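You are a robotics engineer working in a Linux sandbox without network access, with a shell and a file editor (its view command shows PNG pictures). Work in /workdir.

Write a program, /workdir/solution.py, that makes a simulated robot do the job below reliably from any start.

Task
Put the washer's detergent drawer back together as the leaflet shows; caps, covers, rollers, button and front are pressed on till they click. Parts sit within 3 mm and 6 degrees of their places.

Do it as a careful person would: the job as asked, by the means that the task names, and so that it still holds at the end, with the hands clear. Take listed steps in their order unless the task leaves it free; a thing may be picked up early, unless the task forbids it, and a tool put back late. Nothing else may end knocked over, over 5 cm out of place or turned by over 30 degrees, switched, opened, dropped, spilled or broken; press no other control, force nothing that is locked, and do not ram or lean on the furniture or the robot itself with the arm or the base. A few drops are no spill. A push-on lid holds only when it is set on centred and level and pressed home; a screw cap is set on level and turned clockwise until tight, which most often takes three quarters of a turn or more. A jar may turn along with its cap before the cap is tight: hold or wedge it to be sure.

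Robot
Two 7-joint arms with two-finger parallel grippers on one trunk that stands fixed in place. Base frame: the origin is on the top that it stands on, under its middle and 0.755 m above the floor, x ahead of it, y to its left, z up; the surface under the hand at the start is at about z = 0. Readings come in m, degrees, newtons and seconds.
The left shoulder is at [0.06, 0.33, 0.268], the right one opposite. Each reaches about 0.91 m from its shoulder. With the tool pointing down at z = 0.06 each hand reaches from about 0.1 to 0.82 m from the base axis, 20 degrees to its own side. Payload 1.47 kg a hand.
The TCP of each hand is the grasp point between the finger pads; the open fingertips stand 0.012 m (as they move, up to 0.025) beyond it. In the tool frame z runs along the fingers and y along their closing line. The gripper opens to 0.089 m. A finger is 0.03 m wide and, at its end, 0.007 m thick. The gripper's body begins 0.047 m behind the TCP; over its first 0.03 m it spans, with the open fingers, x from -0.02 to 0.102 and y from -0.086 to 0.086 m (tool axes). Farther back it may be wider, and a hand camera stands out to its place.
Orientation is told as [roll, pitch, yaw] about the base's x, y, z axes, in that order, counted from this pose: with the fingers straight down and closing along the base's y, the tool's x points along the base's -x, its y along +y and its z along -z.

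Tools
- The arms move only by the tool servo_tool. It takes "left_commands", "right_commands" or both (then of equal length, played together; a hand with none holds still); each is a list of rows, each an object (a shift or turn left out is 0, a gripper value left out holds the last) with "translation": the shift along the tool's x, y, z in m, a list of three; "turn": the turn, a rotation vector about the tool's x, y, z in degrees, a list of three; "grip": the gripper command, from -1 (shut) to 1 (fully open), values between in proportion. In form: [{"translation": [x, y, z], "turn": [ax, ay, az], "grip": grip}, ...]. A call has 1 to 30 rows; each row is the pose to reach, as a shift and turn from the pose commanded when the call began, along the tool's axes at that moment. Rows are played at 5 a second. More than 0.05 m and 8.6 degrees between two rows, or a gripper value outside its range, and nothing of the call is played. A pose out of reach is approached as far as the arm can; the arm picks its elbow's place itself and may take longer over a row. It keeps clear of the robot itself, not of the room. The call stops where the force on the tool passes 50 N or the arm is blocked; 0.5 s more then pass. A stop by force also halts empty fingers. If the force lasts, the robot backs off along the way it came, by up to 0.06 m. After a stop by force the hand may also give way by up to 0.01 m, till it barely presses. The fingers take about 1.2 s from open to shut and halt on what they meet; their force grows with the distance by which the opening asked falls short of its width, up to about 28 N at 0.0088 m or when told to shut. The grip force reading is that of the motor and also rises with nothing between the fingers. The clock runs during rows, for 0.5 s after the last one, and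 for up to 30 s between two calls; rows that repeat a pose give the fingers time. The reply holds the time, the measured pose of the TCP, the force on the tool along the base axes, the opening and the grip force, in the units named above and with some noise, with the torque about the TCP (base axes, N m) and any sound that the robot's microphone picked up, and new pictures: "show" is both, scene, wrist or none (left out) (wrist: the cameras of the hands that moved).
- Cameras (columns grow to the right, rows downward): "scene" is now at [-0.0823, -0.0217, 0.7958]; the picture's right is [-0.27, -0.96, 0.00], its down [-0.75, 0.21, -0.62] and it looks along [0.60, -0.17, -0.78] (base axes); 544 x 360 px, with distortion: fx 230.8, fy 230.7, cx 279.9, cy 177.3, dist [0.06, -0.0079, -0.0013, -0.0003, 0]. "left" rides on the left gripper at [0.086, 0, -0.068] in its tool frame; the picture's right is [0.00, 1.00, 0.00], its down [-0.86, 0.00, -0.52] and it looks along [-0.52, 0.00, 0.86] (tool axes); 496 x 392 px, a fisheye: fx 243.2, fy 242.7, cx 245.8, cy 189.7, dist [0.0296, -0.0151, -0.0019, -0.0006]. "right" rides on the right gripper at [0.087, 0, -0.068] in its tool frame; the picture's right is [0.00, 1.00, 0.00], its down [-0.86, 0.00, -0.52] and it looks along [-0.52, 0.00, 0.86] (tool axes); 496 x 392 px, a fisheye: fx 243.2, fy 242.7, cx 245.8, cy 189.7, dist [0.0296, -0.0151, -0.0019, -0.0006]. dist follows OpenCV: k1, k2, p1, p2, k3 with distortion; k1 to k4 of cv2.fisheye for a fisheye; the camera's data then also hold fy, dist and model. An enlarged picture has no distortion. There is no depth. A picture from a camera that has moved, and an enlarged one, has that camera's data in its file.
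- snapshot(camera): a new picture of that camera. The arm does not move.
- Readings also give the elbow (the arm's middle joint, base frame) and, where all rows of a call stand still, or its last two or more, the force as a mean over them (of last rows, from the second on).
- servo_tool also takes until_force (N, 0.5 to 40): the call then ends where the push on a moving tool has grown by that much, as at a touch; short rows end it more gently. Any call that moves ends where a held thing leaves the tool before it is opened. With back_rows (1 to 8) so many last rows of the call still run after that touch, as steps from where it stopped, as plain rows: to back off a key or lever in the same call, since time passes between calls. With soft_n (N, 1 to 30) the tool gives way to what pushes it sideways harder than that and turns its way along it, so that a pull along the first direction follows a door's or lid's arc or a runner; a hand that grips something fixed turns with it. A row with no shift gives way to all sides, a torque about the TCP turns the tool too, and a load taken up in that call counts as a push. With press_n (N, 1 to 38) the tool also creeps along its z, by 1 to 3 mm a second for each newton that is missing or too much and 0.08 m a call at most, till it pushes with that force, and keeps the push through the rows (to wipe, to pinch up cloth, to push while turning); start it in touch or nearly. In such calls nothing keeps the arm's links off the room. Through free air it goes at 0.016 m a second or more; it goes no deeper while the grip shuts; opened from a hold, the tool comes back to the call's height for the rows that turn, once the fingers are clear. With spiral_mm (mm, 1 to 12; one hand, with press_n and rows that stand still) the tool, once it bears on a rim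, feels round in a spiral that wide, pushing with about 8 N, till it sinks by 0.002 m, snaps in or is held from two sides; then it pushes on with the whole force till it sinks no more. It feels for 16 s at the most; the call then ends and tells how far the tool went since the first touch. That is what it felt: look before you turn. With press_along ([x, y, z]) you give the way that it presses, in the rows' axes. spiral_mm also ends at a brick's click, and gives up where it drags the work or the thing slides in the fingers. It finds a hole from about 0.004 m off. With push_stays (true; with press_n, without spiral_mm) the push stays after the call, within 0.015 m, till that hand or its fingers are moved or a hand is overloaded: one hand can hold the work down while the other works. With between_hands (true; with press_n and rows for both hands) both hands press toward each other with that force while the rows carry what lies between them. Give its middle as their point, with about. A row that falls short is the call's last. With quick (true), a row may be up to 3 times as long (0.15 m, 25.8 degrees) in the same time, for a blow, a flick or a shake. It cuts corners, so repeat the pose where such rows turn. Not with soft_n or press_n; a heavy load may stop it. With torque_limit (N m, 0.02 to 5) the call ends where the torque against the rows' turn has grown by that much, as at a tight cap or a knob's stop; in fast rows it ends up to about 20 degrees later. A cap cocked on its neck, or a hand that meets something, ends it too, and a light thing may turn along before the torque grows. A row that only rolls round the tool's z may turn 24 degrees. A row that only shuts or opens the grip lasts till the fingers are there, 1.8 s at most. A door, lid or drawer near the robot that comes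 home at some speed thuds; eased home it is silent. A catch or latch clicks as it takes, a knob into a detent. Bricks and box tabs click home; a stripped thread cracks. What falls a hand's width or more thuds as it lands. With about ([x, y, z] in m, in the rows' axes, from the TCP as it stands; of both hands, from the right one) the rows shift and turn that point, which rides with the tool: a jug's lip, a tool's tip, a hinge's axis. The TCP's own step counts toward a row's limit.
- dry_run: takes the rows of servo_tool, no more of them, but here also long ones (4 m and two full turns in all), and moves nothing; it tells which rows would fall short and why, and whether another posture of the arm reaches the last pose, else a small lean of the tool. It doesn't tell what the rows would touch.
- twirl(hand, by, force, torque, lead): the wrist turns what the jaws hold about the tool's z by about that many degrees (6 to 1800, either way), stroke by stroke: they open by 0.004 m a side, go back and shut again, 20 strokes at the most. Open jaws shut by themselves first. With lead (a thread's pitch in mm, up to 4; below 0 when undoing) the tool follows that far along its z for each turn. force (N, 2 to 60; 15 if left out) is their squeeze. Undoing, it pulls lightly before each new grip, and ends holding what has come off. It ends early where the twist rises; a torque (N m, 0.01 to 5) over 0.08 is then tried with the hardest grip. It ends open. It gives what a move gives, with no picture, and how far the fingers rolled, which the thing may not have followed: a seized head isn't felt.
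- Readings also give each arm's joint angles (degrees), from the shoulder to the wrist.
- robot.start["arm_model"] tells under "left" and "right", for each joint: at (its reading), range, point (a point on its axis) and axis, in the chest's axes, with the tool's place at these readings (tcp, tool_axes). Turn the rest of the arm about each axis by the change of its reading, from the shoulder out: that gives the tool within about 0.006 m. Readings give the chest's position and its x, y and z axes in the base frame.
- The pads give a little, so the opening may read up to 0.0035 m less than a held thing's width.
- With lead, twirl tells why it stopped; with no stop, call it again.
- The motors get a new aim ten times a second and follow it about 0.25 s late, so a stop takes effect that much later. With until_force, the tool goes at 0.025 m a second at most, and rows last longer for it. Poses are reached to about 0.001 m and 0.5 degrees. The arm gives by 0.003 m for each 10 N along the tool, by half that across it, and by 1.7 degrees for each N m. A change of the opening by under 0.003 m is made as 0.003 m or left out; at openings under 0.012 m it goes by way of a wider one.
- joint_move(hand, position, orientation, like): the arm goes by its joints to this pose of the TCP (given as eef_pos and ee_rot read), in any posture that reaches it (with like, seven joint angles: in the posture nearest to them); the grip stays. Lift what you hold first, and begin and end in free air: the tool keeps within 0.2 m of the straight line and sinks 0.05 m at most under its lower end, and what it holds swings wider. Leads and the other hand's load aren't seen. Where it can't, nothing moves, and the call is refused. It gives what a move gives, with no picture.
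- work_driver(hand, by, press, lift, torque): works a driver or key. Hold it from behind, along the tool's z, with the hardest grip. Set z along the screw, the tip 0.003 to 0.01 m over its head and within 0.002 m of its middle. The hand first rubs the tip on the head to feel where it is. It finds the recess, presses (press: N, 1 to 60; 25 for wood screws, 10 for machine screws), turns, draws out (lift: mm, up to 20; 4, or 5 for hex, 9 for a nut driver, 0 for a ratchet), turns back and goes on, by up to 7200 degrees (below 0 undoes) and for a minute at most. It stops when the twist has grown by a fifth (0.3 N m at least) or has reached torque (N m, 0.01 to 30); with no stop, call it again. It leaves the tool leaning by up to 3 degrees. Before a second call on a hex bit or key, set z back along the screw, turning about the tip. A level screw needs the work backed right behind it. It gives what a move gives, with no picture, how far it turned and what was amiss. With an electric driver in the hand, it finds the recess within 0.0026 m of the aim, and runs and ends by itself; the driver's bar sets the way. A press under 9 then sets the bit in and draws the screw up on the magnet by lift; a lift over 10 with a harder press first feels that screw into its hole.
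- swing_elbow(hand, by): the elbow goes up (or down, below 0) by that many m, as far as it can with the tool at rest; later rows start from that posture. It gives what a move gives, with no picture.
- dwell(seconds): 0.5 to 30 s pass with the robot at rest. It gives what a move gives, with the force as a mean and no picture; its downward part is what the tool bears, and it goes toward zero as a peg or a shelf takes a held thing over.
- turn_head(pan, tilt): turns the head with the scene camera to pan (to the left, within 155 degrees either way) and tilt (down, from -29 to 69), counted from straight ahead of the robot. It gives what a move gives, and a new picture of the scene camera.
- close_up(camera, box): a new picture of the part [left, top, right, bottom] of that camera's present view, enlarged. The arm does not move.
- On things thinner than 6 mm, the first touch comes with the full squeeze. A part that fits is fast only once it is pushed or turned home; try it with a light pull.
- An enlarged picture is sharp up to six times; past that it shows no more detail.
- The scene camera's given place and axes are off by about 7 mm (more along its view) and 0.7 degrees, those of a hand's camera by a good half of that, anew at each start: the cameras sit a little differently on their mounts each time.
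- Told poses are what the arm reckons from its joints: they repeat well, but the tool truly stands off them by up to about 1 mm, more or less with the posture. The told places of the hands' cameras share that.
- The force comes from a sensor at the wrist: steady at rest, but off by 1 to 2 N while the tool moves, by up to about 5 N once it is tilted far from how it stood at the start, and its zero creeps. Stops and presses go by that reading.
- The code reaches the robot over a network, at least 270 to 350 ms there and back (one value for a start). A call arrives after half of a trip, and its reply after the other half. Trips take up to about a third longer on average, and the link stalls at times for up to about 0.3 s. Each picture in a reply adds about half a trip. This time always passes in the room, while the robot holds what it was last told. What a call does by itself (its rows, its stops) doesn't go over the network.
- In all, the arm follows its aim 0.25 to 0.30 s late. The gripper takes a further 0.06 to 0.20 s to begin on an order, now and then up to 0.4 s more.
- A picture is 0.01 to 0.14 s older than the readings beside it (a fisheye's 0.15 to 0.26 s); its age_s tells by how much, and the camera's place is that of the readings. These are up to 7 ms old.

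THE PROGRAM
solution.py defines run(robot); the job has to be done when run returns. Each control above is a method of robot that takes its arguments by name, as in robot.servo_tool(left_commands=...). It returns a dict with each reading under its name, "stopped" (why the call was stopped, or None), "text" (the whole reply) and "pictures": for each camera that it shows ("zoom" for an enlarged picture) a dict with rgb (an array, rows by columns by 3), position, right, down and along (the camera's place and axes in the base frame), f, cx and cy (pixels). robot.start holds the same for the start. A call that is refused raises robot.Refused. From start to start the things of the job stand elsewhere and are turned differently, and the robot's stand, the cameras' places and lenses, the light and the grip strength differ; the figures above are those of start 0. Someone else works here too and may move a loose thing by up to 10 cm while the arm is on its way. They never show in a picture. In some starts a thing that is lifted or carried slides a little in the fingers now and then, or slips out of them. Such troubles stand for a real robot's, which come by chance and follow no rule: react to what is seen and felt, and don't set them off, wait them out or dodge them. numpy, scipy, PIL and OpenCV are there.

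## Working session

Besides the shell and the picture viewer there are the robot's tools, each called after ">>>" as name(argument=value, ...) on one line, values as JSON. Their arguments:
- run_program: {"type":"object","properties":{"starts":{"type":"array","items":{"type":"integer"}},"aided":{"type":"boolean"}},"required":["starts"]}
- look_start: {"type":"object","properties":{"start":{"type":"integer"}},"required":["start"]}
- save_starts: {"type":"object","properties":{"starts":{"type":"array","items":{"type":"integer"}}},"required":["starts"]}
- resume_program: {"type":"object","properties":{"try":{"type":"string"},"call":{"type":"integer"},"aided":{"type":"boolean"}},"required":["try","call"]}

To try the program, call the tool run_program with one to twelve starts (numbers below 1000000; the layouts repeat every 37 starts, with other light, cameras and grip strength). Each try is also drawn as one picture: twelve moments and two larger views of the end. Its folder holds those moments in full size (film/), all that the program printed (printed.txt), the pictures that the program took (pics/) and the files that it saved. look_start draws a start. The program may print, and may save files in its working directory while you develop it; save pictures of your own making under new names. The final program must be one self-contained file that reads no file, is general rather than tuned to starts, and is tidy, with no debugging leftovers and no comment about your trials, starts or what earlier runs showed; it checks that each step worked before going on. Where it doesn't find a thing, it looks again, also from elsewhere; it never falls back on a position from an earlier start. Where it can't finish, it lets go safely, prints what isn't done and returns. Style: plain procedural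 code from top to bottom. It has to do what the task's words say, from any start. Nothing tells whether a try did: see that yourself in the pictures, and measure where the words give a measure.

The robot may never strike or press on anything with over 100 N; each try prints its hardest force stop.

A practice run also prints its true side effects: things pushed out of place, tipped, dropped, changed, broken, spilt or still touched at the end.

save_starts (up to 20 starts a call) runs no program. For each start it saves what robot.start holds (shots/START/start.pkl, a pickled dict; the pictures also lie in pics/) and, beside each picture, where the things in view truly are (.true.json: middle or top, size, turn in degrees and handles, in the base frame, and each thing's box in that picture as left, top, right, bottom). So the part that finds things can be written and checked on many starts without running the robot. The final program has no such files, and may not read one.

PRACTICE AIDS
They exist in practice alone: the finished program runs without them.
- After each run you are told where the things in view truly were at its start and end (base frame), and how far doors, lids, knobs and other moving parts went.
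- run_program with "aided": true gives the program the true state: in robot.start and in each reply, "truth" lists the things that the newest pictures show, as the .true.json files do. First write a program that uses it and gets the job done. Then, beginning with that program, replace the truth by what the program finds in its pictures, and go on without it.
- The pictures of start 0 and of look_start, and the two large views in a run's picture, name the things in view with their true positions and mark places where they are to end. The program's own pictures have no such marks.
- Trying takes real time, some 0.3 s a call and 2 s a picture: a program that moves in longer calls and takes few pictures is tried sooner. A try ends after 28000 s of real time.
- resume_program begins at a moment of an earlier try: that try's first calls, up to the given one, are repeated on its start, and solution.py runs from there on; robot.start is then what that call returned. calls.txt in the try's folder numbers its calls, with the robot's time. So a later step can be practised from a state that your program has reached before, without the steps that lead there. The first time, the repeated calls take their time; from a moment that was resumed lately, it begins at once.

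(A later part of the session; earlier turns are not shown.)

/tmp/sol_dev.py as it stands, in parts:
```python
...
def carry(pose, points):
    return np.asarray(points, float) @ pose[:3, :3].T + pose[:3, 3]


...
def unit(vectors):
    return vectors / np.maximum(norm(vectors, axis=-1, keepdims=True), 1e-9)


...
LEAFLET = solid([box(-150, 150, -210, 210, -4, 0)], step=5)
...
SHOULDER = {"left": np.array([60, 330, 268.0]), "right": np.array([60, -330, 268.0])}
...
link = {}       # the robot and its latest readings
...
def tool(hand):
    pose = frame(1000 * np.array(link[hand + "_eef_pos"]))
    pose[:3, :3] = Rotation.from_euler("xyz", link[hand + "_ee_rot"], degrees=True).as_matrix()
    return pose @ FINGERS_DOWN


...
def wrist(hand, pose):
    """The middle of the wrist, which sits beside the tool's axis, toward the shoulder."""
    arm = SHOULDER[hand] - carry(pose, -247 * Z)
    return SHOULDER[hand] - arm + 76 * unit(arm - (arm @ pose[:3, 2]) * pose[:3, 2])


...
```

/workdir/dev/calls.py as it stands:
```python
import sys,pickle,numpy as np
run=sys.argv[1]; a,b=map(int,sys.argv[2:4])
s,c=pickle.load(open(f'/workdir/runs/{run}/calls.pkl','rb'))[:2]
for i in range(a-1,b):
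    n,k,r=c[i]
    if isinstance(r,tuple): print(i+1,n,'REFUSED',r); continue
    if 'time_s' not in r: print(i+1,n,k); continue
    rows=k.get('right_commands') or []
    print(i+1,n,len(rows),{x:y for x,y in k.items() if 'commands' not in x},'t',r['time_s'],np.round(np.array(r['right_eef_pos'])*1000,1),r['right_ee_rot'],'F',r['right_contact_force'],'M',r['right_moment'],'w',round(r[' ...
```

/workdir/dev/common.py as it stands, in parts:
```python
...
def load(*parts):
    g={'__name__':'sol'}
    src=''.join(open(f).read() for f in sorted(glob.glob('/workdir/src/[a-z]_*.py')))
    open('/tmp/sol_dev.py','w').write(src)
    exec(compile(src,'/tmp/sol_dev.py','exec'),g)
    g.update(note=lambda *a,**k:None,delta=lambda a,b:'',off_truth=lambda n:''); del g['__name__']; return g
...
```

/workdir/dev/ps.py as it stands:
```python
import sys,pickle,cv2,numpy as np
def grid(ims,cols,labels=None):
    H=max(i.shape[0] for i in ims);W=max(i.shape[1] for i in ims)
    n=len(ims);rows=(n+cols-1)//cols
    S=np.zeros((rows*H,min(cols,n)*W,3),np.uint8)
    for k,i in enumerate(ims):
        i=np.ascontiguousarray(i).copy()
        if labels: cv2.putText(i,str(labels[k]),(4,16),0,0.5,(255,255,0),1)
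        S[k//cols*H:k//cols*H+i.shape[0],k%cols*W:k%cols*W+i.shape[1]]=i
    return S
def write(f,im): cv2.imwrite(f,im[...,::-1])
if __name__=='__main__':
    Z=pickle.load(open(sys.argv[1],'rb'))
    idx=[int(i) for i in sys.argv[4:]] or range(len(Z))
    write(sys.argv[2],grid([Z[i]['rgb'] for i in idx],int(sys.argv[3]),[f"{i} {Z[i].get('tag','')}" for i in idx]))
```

>>> run_program(starts=[115,120,124])

```text
start 115: the program ran to its end; ended at 763 s after 412 calls; force stops 0; side effects: none; picture: runs/029_start115/film.png
truly, at the start (base frame, m): detergent drawer middle [0.509, -0.227, 0.024], turned 95.0 degrees; liquid gate middle [0.52, -0.635, 0.035], turned 86.0 degrees; powder baffle middle [0.525, -0.555, 0.035], turned 86.0 degrees; prewash divider middle [0.53, -0.48, 0.035], turned 86.0 degrees; bleach cup middle [0.475, -0.04, 0.031], turned 90.0 degrees; softener cup middle [0.475, 0.033, 0.031], turned 90.0 degrees; yellow siphon cap middle [0.493, 0.107, 0.036], turned 90.0 degrees; yellow cup cover middle [0.578, -0.036, 0.018], turned 90.0 degrees; guide roller middle [0.589, -0.567, 0.012], turned 86.0 degrees; blue siphon cap middle [0.437, 0.107, 0.036], turned 90.0 degrees; blue cup cover middle [0.578, 0.037, 0.018], turned 90.0 degrees; guide roller middle [0.594, -0.503, 0.012], turned 86.0 degrees; release button middle [0.57, 0.115, 0.019], turned 90.0 degrees; drawer front panel middle [0.457, -0.556, 0.04], turned 86.0 degrees; detergent drawer leaflet middle [0.26, -0.25, 0.133], turned 90.0 degrees; green drying tray middle [0.51, 0.045, 0.006], turned 90.0 degrees
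truly, at the end (base frame, m): detergent drawer middle [0.513, -0.228, 0.024], turned 95.0 degrees; liquid gate middle [0.536, -0.225, 0.034], turned 95.0 degrees; powder baffle middle [0.447, -0.234, 0.034], turned 95.0 degrees; prewash divider middle [0.467, -0.285, 0.034], turned 95.0 degrees; bleach cup middle [0.566, -0.276, 0.03], turned 95.0 degrees; softener cup middle [0.557, -0.17, 0.03], turned 95.0 degrees; yellow siphon cap middle [0.539, -0.279, 0.043], turned 52.0 degrees; yellow cup cover middle [0.588, -0.274, 0.062], turned 95.0 degrees; guide roller middle [0.406, -0.297, 0.031], turned 110.0 degrees; blue siphon cap middle [0.529, -0.172, 0.043], turned 65.0 degrees; blue cup cover middle [0.579, -0.168, 0.062], turned 95.0 degrees; guide roller middle [0.395, -0.179, 0.031], turned 109.0 degrees; release button middle [0.447, -0.181, 0.048], turned 81.0 degrees; drawer front panel middle [0.628, -0.217, 0.04], turned 95.0 degrees; detergent drawer leaflet middle [0.26, -0.25, 0.133], turned 90.0 degrees; green drying tray middle [0.51, 0.045, 0.006], turned 90.0 degrees
The drawer is back together.

start 120: the program ran to its end; ended at 807 s after 414 calls; force stops 0; side effects: none; picture: runs/029_start120/film.png
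truly, at the start (base frame, m): detergent drawer middle [0.513, -0.169, 0.024], turned 78.0 degrees; liquid gate middle [0.515, -0.538, 0.035], turned 85.0 degrees; powder baffle middle [0.522, -0.458, 0.035], turned 85.0 degrees; prewash divider middle [0.527, -0.383, 0.035], turned 85.0 degrees; bleach cup middle [0.475, 0.06, 0.031], turned 90.0 degrees; softener cup middle [0.475, 0.133, 0.031], turned 90.0 degrees; yellow siphon cap middle [0.493, 0.207, 0.036], turned 90.0 degrees; yellow cup cover middle [0.578, 0.064, 0.018], turned 90.0 degrees; guide roller middle [0.586, -0.47, 0.012], turned 85.0 degrees; blue siphon cap middle [0.437, 0.207, 0.036], turned 90.0 degrees; blue cup cover middle [0.578, 0.137, 0.018], turned 90.0 degrees; guide roller middle [0.591, -0.406, 0.012], turned 85.0 degrees; release button middle [0.57, 0.215, 0.019], turned 90.0 degrees; drawer front panel middle [0.453, -0.458, 0.04], turned 85.0 degrees; detergent drawer leaflet middle [0.257, -0.143, 0.133], turned 89.0 degrees; green drying tray middle [0.51, 0.145, 0.006], turned 90.0 degrees
truly, at the end (base frame, m): detergent drawer middle [0.519, -0.17, 0.024], turned 79.0 degrees; liquid gate middle [0.542, -0.175, 0.034], turned 79.0 degrees; powder baffle middle [0.453, -0.157, 0.034], turned 79.0 degrees; prewash divider middle [0.458, -0.212, 0.034], turned 79.0 degrees; bleach cup middle [0.556, -0.232, 0.03], turned 79.0 degrees; softener cup middle [0.577, -0.128, 0.03], turned 79.0 degrees; yellow siphon cap middle [0.528, -0.226, 0.043], turned 77.0 degrees; yellow cup cover middle [0.577, -0.236, 0.062], turned 79.0 degrees; guide roller middle [0.396, -0.206, 0.031], turned 91.0 degrees; blue siphon cap middle [0.549, -0.122, 0.043], turned 80.0 degrees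; blue cup cover middle [0.598, -0.132, 0.062], turned 79.0 degrees; guide roller middle [0.42, -0.09, 0.031], turned 92.0 degrees; release button middle [0.469, -0.106, 0.048], turned 110.0 degrees; drawer front panel middle [0.632, -0.193, 0.04], turned 79.0 degrees; detergent drawer leaflet middle [0.257, -0.143, 0.133], turned 89.0 degrees; green drying tray middle [0.52, -0.463, 0.009], turned 86.0 degrees
The drawer is back together.

start 124: the program ran to its end; ended at 834 s after 322 calls; force stops 0; side effects: none; picture: runs/029_start124/film.png
truly, at the start (base frame, m): detergent drawer middle [0.513, -0.163, 0.024], turned 99.0 degrees; liquid gate middle [0.515, -0.521, 0.035], turned 88.0 degrees; powder baffle middle [0.517, -0.441, 0.035], turned 88.0 degrees; prewash divider middle [0.519, -0.366, 0.035], turned 88.0 degrees; bleach cup middle [0.475, 0.06, 0.031], turned 90.0 degrees; softener cup middle [0.475, 0.133, 0.031], turned 90.0 degrees; yellow siphon cap middle [0.493, 0.207, 0.036], turned 90.0 degrees; yellow cup cover middle [0.578, 0.064, 0.018], turned 90.0 degrees; guide roller middle [0.582, -0.45, 0.012], turned 88.0 degrees; blue siphon cap middle [0.437, 0.207, 0.036], turned 90.0 degrees; blue cup cover middle [0.578, 0.137, 0.018], turned 90.0 degrees; guide roller middle [0.584, -0.386, 0.012], turned 88.0 degrees; release button middle [0.57, 0.215, 0.019], turned 90.0 degrees; drawer front panel middle [0.449, -0.444, 0.04], turned 88.0 degrees; detergent drawer leaflet middle [0.26, -0.15, 0.133], turned 90.0 degrees; green drying tray middle [0.51, 0.145, 0.006], turned 90.0 degrees
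truly, at the end (base frame, m): detergent drawer middle [0.513, -0.163, 0.024], turned 99.0 degrees; liquid gate middle [0.515, -0.521, 0.035], turned 88.0 degrees; powder baffle middle [0.517, -0.441, 0.035], turned 88.0 degrees; prewash divider middle [0.434, -0.041, 0.002], turned 60.0 degrees; bleach cup middle [0.475, 0.06, 0.031], turned 90.0 degrees; softener cup middle [0.475, 0.133, 0.031], turned 90.0 degrees; yellow siphon cap middle [0.493, 0.207, 0.036], turned 90.0 degrees; yellow cup cover middle [0.578, 0.064, 0.018], turned 90.0 degrees; guide roller middle [0.582, -0.45, 0.012], turned 88.0 degrees; blue siphon cap middle [0.437, 0.207, 0.036], turned 90.0 degrees; blue cup cover middle [0.578, 0.137, 0.018], turned 90.0 degrees; guide roller middle [0.584, -0.386, 0.012], turned 88.0 degrees; release button middle [0.57, 0.215, 0.019], turned 90.0 degrees; drawer front panel middle [0.449, -0.444, 0.04], turned 88.0 degrees; detergent drawer leaflet middle [0.26, -0.15, 0.133], turned 90.0 degrees; green drying tray middle [0.51, 0.145, 0.006], turned 90.0 degrees
red divider: stopped in row 9 (right hand): the held thing left the tool; the commanded pose is now the measured one
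red divider: stopped in row 8 (right hand): the held thing left the tool; the commanded pose is now the measured one
red divider: stopped in row 7 (right hand): the held thing left the tool; the commanded pose is now the measured one
Not fitted: red divider, grey divider, teal divider, blue cup, yellow cup, blue cap, yellow cap, blue cover, yellow cover, button, left roller, right roller, front
```

View /workdir/runs/029_start124/film.png

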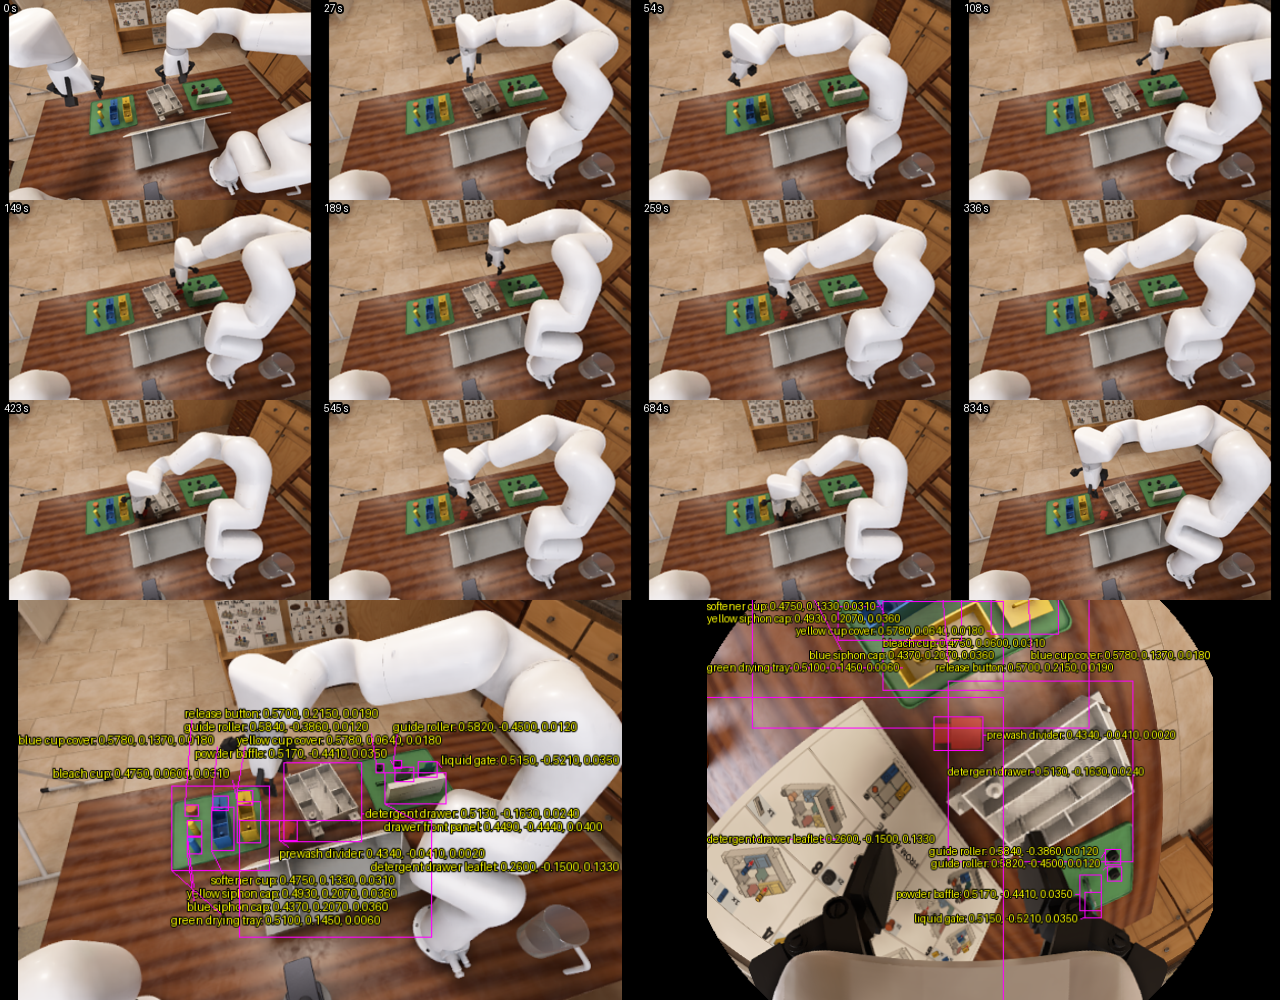

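```bash
cd /workdir/runs/029_start124; ls . film | head -40; sed -n 25,130p calls.txt | cut -c1-170
```

```text
.:
calls.txt
film
film.png
pics
printed.txt
solution.py

film:
00_0s.png
01_27s.png
02_54s.png
03_108s.png
04_149s.png
05_189s.png
06_259s.png
07_336s.png
08_423s.png
09_545s.png
10_684s.png
11_834s.png
25 53.6 s servo_tool
26 54.0 s close_up
27 58.0 s servo_tool
28 58.4 s close_up
29 90.4 s servo_tool
30 90.8 s close_up
31 92.4 s servo_tool
32 92.8 s close_up
33 95.6 s servo_tool
34 97.4 s servo_tool
35 99.7 s servo_tool
36 101.7 s servo_tool
37 104.4 s servo_tool
38 105.8 s dwell
39 107.7 s servo_tool
40 110.5 s servo_tool
41 110.9 s close_up
42 113.5 s servo_tool
43 113.9 s close_up
44 117.6 s servo_tool
45 117.9 s close_up
46 123.2 s servo_tool
47 124.7 s servo_tool
48 125.0 s close_up
49 140.4 s dry_run
50 140.8 s dry_run
51 141.2 s dry_run
52 141.6 s dry_run
53 142.0 s dry_run
54 143.9 s servo_tool
55 144.2 s close_up
56 146.2 s servo_tool
57 146.6 s close_up
58 149.5 s servo_tool
59 151.2 s servo_tool
60 153.5 s servo_tool
61 155.7 s servo_tool
62 158.3 s servo_tool
63 163.2 s servo_tool
64 166.3 s servo_tool
65 168.2 s servo_tool
66 169.7 s servo_tool
67 171.1 s dwell
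68 173.3 s servo_tool
69 175.8 s servo_tool
70 176.1 s close_up
71 178.8 s servo_tool
72 179.2 s close_up
73 182.8 s servo_tool
74 183.2 s close_up
75 188.6 s servo_tool
76 190.0 s servo_tool
77 190.4 s close_up
78 207.6 s dry_run
79 212.7 s servo_tool
80 213.0 s close_up
81 215.1 s servo_tool
82 215.5 s close_up
83 217.3 s servo_tool
84 219.1 s servo_tool
85 221.3 s servo_tool
86 223.4 s servo_tool
87 225.5 s servo_tool
88 228.4 s servo_tool
89 233.0 s servo_tool
90 235.8 s servo_tool
91 237.6 s servo_tool
92 239.1 s servo_tool
93 240.5 s dwell
94 242.9 s servo_tool
95 244.9 s servo_tool
96 245.4 s close_up
97 247.9 s servo_tool
98 248.3 s close_up
99 251.9 s servo_tool
100 252.2 s close_up
101 257.5 s servo_tool
102 259.0 s servo_tool
103 259.4 s close_up
104 278.9 s dry_run
105 283.1 s servo_tool
106 283.4 s close_up
107 285.5 s servo_tool
108 285.9 s close_up
109 287.8 s servo_tool
110 289.6 s servo_tool
111 291.9 s servo_tool
112 294.0 s servo_tool
113 295.9 s servo_tool
114 298.0 s servo_tool
115 299.4 s dwell
116 301.1 s servo_tool
117 303.3 s servo_tool
118 303.6 s close_up
119 306.0 s servo_tool
120 306.4 s close_up
121 310.1 s servo_tool
122 310.4 s close_up
123 315.9 s servo_tool
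124 317.3 s servo_tool
125 317.7 s close_up
126 336.3 s dry_run
127 336.7 s dry_run
128 340.6 s servo_tool
129 340.9 s close_up
130 343.0 s servo_tool
```

```bash
cd /workdir/dev; sed -n '/^39[0-9]\|^4[0-2][0-9]/p' ../runs/027_start9/log.txt | cut -c1-200 | head -30; echo; sed -n '/^36[0-9]\|^3[78][0-9]/p' ../runs/027_start4/log.txt | cut -c1-200 | head -30; python3 calls.py 027_start4 362 400 | cut -c1-220
```

```text
391 990 yellow cup seen 0.89 [0.7 0.5 0.2 0.6 0.1 0.1] off [-1.1, -0.4, 0.0] yaw -0.3 tilt 0 [475.  59.  70.   1.   0.  -0. 180.] 42.8 <d37>
394 996 yellow cup down False False [0.5 -0.0 0.3 -0.1 -0.0 0.2]
395 998 yellow cup gripped 42.4 [-0.9 -0.7  1.2]
397 1003 CHAOS yellow cup 2 [504. -52. 152.]
398 1004 MISHAP yellow cup chaos drop [505. -52. 152.]
402 1009 drawer 0.88 [-0.1 -0.1 -0.0 0.1 -0.1 0.1]
409 1023 yellow cup recognised 0.91 [0.87, 0.87, 0.87, 0.87, 0.87]
409 1023 yellow cup inspected [504. -52.  20.] 0.91 off [-0.3, -0.1, 0.4] yaw 4.5 tilt 90 <d38>
409 1023 yellow cup plan False 0
409 1023 MISHAP yellow cup there is no way to take it as it lies [511. -64. 176.]
413 1059 drawer 0.89 [0.2 0.0 0.2 0.0 -0.0 -0.0]
420 1072 yellow cup recognised 0.88 [0.88, 0.85, 0.85, 0.84, 0.84]
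420 1072 yellow cup inspected [520. -63.  20.] 0.88 off [-0.5, 0.0, 0.4] yaw 4.5 tilt 90 <d39>
420 1072 yellow cup plan False 0
420 1072 MISHAP yellow cup there is no way to take it as it lies [526. -75. 142.]
424 1107 drawer 0.87 [0.1 0.0 -0.0 0.0 -0.0 0.0]

360 951 blue cap gripped 18.0 [ 0.1  0.2 -0.2]
361 953 CHAOS blue cap 6 [438. 106. 160.]
362 955 MISHAP blue cap chaos drop [438. 106. 160.]
366 961 drawer 0.83 [0.3 0.1 -0.1 -0.0 -0.0 0.0]
373 976 yellow cap recognised 0.77 [0.77]
373 976 blue cap recognised 0.69 [0.69, 0.69, 0.69, 0.69, 0.69]
373 976 blue cap inspected [438. 106.  20.] 0.69 off [1.7, -0.3, 0.0] yaw -0.4 tilt 90 <d39>
373 976 blue cap plan True 60
378 1017 blue cap seen 0.73 [-0.8 0.2 0.2 0.2 -0.4 -0.0] off [1.7, -0.3, 0.0] yaw -0.4 tilt 90 [506.  56.  34.  39.  53.  -0. 324.] 18.0 <d40>
380 STOP stopped in row 3 (right hand): the arm was blocked (upper arm on something outside); the commanded pose is now the measured one
380 1022 MISHAP blue cap stopped in row 3 (right hand): the arm was blocked (upper arm on something outside); the commanded pose is now the measured one [528.  43.  55.]
384 1032 drawer 0.86 [-0.2 0.1 0.2 0.0 0.0 0.0]
362 servo_tool 3 {} t 955.1 [438.1 105.9 159.6] [0.0, 0.0, -132.9] F [0.0, 0.1, -0.4] M [0.0, 0.0, 0.02] w 12.8  [-95.1, -31.0, 136.0, 95.8, 23.7, 62.9, -13.2]
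363 dwell 0 {'seconds': 0.5} t 956.5 [438.1 105.9 159.6] [0.0, 0.0, -132.9] F [0.0, 0.0, -0.4] M [0.02, 0.01, 0.02] w 12.8  [-95.1, -31.0, 136.0, 95.8, 23.7, 62.9, -13.2]
364 servo_tool 4 {} t 958.1 [438.4 105.6 188. ] [0.0, 0.0, -132.9] F [-0.2, 0.0, -0.4] M [0.03, -0.02, 0.01] w 12.8  [-94.3, -29.5, 134.4, 93.5, 22.6, 66.6, -12.4]
365 servo_tool 10 {} t 961.0 [ 496.4 -230.9  206.2] [0.0, 0.1, -167.0] F [-0.8, 0.4, -0.7] M [-0.04, -0.11, 0.01] w 88.8  [-97.6, 7.7, 112.5, 123.8, -8.3, 59.3, 6.3]
366 close_up {'camera': 'right', 'box': [109, 0, 374, 265]}
367 servo_tool 10 {} t 964.6 [447.6 117.1 187.4] [0.0, -0.1, -130.8] F [-0.2, -0.1, -0.5] M [0.03, -0.02, 0.02] w 88.8  [-97.2, -32.4, 136.2, 88.9, 23.5, 68.3, -14.5]
368 close_up {'camera': 'right', 'box': [143, 54, 339, 250]}
369 servo_tool 13 {} t 968.6 [425.9 115.8 187.5] [0.2, -0.1, -40.8] F [-0.2, 0.1, -0.4] M [0.01, -0.03, 0.02] w 88.8  [-104.5, -25.0, 150.0, 94.3, 13.5, 64.1, -97.3]
370 close_up {'camera': 'right', 'box': [143, 55, 338, 250]}
371 servo_tool 21 {} t 974.1 [447.   97.  187.5] [-0.1, 0.0, 154.7] F [-0.2, -0.4, -0.1] M [0.07, -0.02, 0.01] w 88.8  [-87.3, -35.0, 122.1, 93.2, 31.3, 69.5, 53.4]
372 servo_tool 3 {} t 975.5 [448.8  95.6 187.1] [-0.1, 0.0, 139.3] F [-0.1, 0.1, -0.4] M [0.01, -0.01, 0.02] w 88.8  [-85.6, -37.1, 118.8, 92.9, 34.0, 70.6, 67.1]
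373 close_up {'camera': 'right', 'box': [144, 55, 339, 250]}
374 servo_tool 28 {} t 1012.4 [485.4   5.7 134.4] [-31.1, 50.5, -74.6] F [-0.6, 0.2, -0.2] M [-0.03, -0.05, 0.04] w 70.0  [-140.1, -48.6, 148.5, 78.2, 61.4, 106.8, -120.8]
375 servo_tool 7 {} t 1014.7 [491.1  -7.7 111.8] [-0.1, 65.1, -36.6] F [-0.3, -0.2, -0.4] M [0.0, 0.0, 0.02] w 70.0  [-143.6, -57.4, 146.2, 72.2, 68.2, 115.4, -146.5]
376 close_up {'camera': 'right', 'box': [245, 176, 375, 307]}
377 servo_tool 6 {} t 1017.2 [526.4  40.5  68.8] [-0.2, 65.2, -36.7] F [-0.2, -0.4, -0.3] M [0.0, 0.0, 0.01] w 70.0  [-148.0, -74.2, 146.7, 47.5, 78.2, 116.2, -136.8]
378 close_up {'camera': 'right', 'box': [158, 138, 321, 301]}
379 servo_tool 3 {} t 1020.0 [526.2  40.9  69. ] [-0.1, 65.1, -36.7] F [-0.3, -0.1, -0.2] M [-0.02, -0.02, 0.02] w 30.0  [-147.9, -74.1, 146.7, 47.7, 78.2, 116.1, -136.9]
380 servo_tool 3 {'until_force': 8} t 1021.9 [527.9  43.   55.3] [1.4, 65.0, -34.8] F [-0.5, -0.1, -0.2] M [-0.01, -0.02, 0.01] w 30.0 STOP [-148.8, -76.8, 147.0, 44.4, 78.7, 115.7, -137.1]
381 dwell 0 {'seconds': 0.5} t 1023.2 [528.5  43.1  57.2] [1.8, 64.9, -34.4] F [-0.4, -0.1, -0.4] M [0.0, 0.0, 0.02] w 30.0  [-148.8, -76.6, 147.0, 44.5, 78.8, 115.7, -137.2]
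382 servo_tool 7 {} t 1025.5 [527.6  43.2 111.7] [1.4, 65.0, -34.8] F [-0.4, 0.0, -0.5] M [0.0, 0.01, 0.02] w 30.0  [-147.4, -70.4, 145.5, 48.0, 78.6, 118.6, -135.0]
383 servo_tool 28 {} t 1031.9 [ 496.5 -231.4  205.6] [-0.1, 0.0, -167.1] F [-0.5, 0.1, -0.4] M [0.02, -0.06, 0.02] w 88.8  [-85.6, -54.7, 76.6, 119.5, 53.1, 83.2, -40.0]
384 close_up {'camera': 'right', 'box': [108, 0, 374, 265]}
385 servo_tool 9 {} t 1035.2 [493.4  84.1 141.8] [-0.2, 0.0, -136.2] F [-0.4, 0.0, -0.3] M [0.02, -0.04, 0.02] w 88.8  [-86.3, -62.0, 100.2, 87.1, 61.4, 82.5, -32.7]
386 close_up {'camera': 'right', 'box': [125, 59, 355, 288]}
387 servo_tool 13 {} t 1039.2 [472.2  84.7 142. ] [0.0, 0.2, -46.2] F [-0.3, 0.1, -0.2] M [0.02, -0.03, 0.03] w 88.8  [-83.7, -52.8, 107.3, 92.4, 52.2, 74.9, -118.9]
388 close_up {'camera': 'right', 'box': [124, 58, 354, 288]}
389 servo_tool 21 {} t 1044.7 [490.3  64.  142.6] [0.1, 0.3, 149.0] F [-0.4, 0.0, -0.2] M [0.03, -0.04, 0.02] w 88.8  [-83.4, -68.4, 92.0, 91.1, 68.1, 87.6, 37.4]
390 servo_tool 3 {} t 1046.1 [491.3  61.7 141.8] [0.1, 0.2, 133.7] F [-0.2, -0.1, -0.3] M [0.03, -0.02, 0.02] w 88.8  [-83.6, -69.3, 91.3, 91.2, 69.0, 88.3, 52.1]
391 close_up {'camera': 'right', 'box': [124, 58, 353, 288]}
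392 servo_tool 27 {} t 1065.8 [490.6   2.7 129. ] [-34.7, 45.2, -80.5] F [-0.4, -0.2, -0.1] M [0.0, -0.03, 0.0] w 70.0  [-128.9, -56.8, 127.6, 76.9, 73.4, 115.6, -118.4]
393 servo_tool 8 {} t 1068.3 [490.4  -8.  111.4] [0.3, 65.2, -36.2] F [-0.3, 0.0, 0.1] M [-0.05, -0.04, 0.04] w 70.0  [-137.7, -61.8, 134.4, 71.8, 76.4, 121.6, -148.5]
394 close_up {'camera': 'right', 'box': [245, 177, 376, 308]}
395 servo_tool 6 {} t 1071.0 [527.   42.1  72.7] [0.7, 65.0, -35.4] F [0.1, 0.4, 0.4] M [-0.07, -0.03, 0.09] w 70.0  [-146.0, -76.1, 139.7, 46.3, 84.5, 119.3, -137.0]
396 close_up {'camera': 'right', 'box': [157, 142, 317, 303]}
397 servo_tool 3 {} t 1073.9 [527.2  41.6  72.1] [0.0, 64.8, -36.1] F [0.1, 0.0, -0.3] M [-0.02, 0.03, 0.07] w 30.0  [-146.0, -76.1, 139.6, 46.1, 84.4, 119.3, -136.7]
398 servo_tool 3 {'until_force': 8} t 1075.6 [529.1  41.   63.3] [1.4, 64.6, -34.8] F [-0.1, 0.0, -0.1] M [-0.03, 0.0, 0.04] w 30.0 STOP [-146.3, -77.2, 139.6, 45.3, 84.7, 118.7, -137.5]
399 dwell 0 {'seconds': 0.5} t 1076.9 [530.5  41.6  66.6] [2.1, 64.4, -34.2] F [-0.3, -0.1, -0.3] M [-0.01, 0.0, 0.02] w 30.0  [-146.3, -76.9, 139.5, 45.4, 84.8, 118.7, -137.5]
400 servo_tool 6 {} t 1078.9 [528.8  41.3 112.5] [1.4, 64.6, -34.8] F [-0.2, -0.1, 0.0] M [-0.03, -0.02, 0.03] w 30.0  [-145.1, -71.8, 138.3, 48.2, 84.4, 121.3, -135.5]
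```

```bash
cd /workdir/dev; cat common.py fits.py; cat > t_elbow.py <<'E'
from st import *
import glob
def best_elbow(pose):
    w=wrist('right',pose)-SHOULDER['right']; d=norm(w); u=w/d
    a=(297**2+d*d-352**2)/(2*d); up=unit(Z-u[2]*u)
    return SHOULDER['right']+a*u+np.sqrt(max(0,297**2-a*a))*up
for run in sorted(glob.glob('../runs/02[67]_*')):
    start,calls,F=pickle.load(open(run+'/calls.pkl','rb'))
    L=F[0]['poses'].get('leaflet')
    if L is None: print(run,'no leaflet'); continue
    pts=carry(L,LEAFLET['skin']); rows=[]
    for i,(n,k,r) in enumerate(calls):
        if n!='servo_tool' or isinstance(r,tuple) or i<F[0]['call']: continue
        link.update(r); p=tool('right'); e=1000*np.array(r['right_elbow']); s=SHOULDER['right']
        def dist(a,b): return cKDTree(pts).query(a+np.linspace(0,1,30)[:,None]*(b-a))[0].min()
        be=best_elbow(p); w=wrist('right',p)
        rows.append((dist(s,e),dist(s,be),dist(e,w),dist(be,w),norm(e-be),i+1,'blocked' in str(r['stopped']),norm(e-s),norm(w-e)))
    rows=np.array(rows); i=rows[:,0].argmin(); j=rows[:,2].argmin()
    print(run[8:],L[:3,3].round(),'upper min',rows[i].round().astype(int),'pred min',rows[:,1].min().round(),'fore',rows[j,[2,3,5]].round(),'swivel',np.percentile(rows[:,4],[50,90,100]).round())
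    for r in rows[rows[:,6]>0]: print('   blocked',r.round().astype(int))
E
python3 t_elbow.py
```

```text
import sys,pickle,glob,time
import numpy as np,cv2
from ps import grid,write
def load(*parts):
    g={'__name__':'sol'}
    src=''.join(open(f).read() for f in sorted(glob.glob('/workdir/src/[a-z]_*.py')))
    open('/tmp/sol_dev.py','w').write(src)
    exec(compile(src,'/tmp/sol_dev.py','exec'),g)
    g.update(note=lambda *a,**k:None,delta=lambda a,b:'',off_truth=lambda n:''); del g['__name__']; return g
NAMES={'detergent drawer':'drawer','liquid gate':'teal divider','powder baffle':'grey divider','prewash divider':'red divider','bleach cup':'yellow cup','softener cup':'blue cup','yellow siphon cap':'yellow cap','blue siphon cap':'blue cap','yellow cup cover':'yellow cover','blue cup cover':'blue cover','guide roller':'roller','release button':'button','drawer front panel':'front'}
def true_poses(G,truth):
    out=[]
    for t in truth:
        if t['name'] in NAMES:
            n=NAMES[t['name']]
            T=G['frame']((t['centre'][0]*1000,t['centre'][1]*1000,t['foot_top_z'][0]*1000),(0,0,t['yaw']-90))
            if n=='drawer': T=T@G['frame']((3,0,0))
            out.append((n,T,t))
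    return out
from common import *
G=load();globals().update(G)
def fits(paths):
    for p in paths:
        s,c,F=pickle.load(open(p,'rb'))
        for f in F:
            things.clear(); things.update(parts_in_order(),drawer=thing(DRAWER,'white',360))
            for n,q in f['poses'].items():
                if n not in things: things[n]=thing(TRAY if 'tray' in n else LEAFLET if 'leaf' in n else HOLDER,'green',180)
                things[n]['pose']=q
            for k,l in f['lenses'].items(): lenses[k]=l
            f['run']=p.split('/')[-2]; yield f
if __name__=='__main__':
  S={}
  for f in fits(glob.glob('/tmp/rp/*/calls.pkl')):
    n=f['name']; o=things[n]
    if f['seen']<0.15: continue
    for v in f['views']:
        inner=probes(o['shape'],f['pose'],v,others(n))[2]
        if len(inner)<12: continue
        c,r=np.round(project(v,inner)).astype(int).clip(0,np.array(v['rgb'].shape[1::-1])-1).T
        hsv=cv2.cvtColor(smooth(v)/np.float32(255*lenses[v['camera']]['white']),cv2.COLOR_RGB2HSV)[r,c]; hsv[:,0]=(hsv[:,0]+60)%360-60
        S.setdefault((o['colour'],v['camera'],f['held']),[]).append(np.r_[np.median(hsv,0),likeness(v,o['colour'])[r,c].mean(),support(o['shape'],o['colour'],f['pose'],[v],others(n))])
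  for k in sorted(S):
    a=np.array(S[k]); print(k,len(a),' '.join('%s %.2f..%.2f'%(n,a[:,i].min(),a[:,i].max()) for i,n in enumerate(('h','s','v','like','sup'))))
026_start14 [ 287. -202.  142.] upper min [ 70  87 149 137  63 287   0 298 352] pred min 85.0 fore [113. 113. 361.] swivel [ 45.  73. 170.]
026_start15 [ 284. -198.  139.] upper min [ 70 113 162 220 199 412   0 298 358] pred min 87.0 fore [111. 110. 344.] swivel [ 49.  82. 243.]
026_start17 [ 291. -197.  135.] upper min [118 124 215 209  49 277   0 297 355] pred min 124.0 fore [ 81.  80. 241.] swivel [10. 25. 49.]
026_start20 [ 278. -152.  133.] upper min [ 65  69 131 126  19 229   0 298 351] pred min 69.0 fore [115. 115. 394.] swivel [21. 47. 58.]
026_start21 [ 284. -204.  142.] upper min [ 62  86 152 139  84 282   0 297 352] pred min 83.0 fore [108. 107. 323.] swivel [ 61. 102. 233.]
026_start22 [284.   3. 133.] upper min [ 54  57 117 106  34 351   0 298 351] pred min 57.0 fore [117. 106. 351.] swivel [24. 54. 70.]
026_start23 [ 284. -254.  130.] upper min [ 92  91 128 156  59 320   0 298 351] pred min 89.0 fore [112. 152. 334.] swivel [ 59. 146. 181.]
026_start26 [269.  -2. 133.] upper min [ 60  61 141 123  75 346   0 298 351] pred min 61.0 fore [141. 123. 346.] swivel [ 77. 119. 200.]
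026_start27 [ 286. -152.  138.] upper min [ 74  70  67  92  52 261   0 298 351] pred min 70.0 fore [ 58.  52. 124.] swivel [ 63. 121. 194.]
026_start28 [ 277. -253.  131.] upper min [ 70  80 152 144  44 284   0 297 352] pred min 80.0 fore [132. 131. 357.] swivel [35. 75. 98.]
026_start30 [ 281. -201.  139.] upper min [ 77  86 153 143  39 306   0 298 351] pred min 83.0 fore [111. 111. 378.] swivel [23. 46. 70.]
026_start32 [ 279. -198.  139.] upper min [ 63  85 157 144  82 287   0 298 352] pred min 82.0 fore [108. 109. 360.] swivel [ 68. 107. 133.]
027_start12 [ 286. -151.  135.] upper min [ 42  83 146 151 114 622   0 297 352] pred min 66.0 fore [ 48.  44. 631.] swivel [ 59. 120. 181.]
027_start17 [ 291. -196.  135.] upper min [ 47  55 114 104  32 610   0 298 351] pred min 52.0 fore [ 19.  12. 466.] swivel [ 38.  79. 131.]
027_start4 [ 292. -246.  144.] upper min [  7  14 104 122  43 380   1 297 351] pred min 14.0 fore [  5. 164. 473.] swivel [ 75. 195. 386.]
   blocked [  7  14 104 122  43 380   1 297 351]
   blocked [  9  18 102 124  51 398   1 298 351]
   blocked [ 16  28 102 131  64 413   1 298 351]
   blocked [ 31  49  99 144  96 428   1 298 353]
   blocked [ 48  75  90 169 151 441   1 298 356]
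   blocked [ 53  94  68 187 195 453   1 298 356]
027_start9 [ 280. -140.  139.] upper min [ 93 111 175 161  73 369   0 298 352] pred min 111.0 fore [102. 104. 306.] swivel [ 49. 102. 191.]
```

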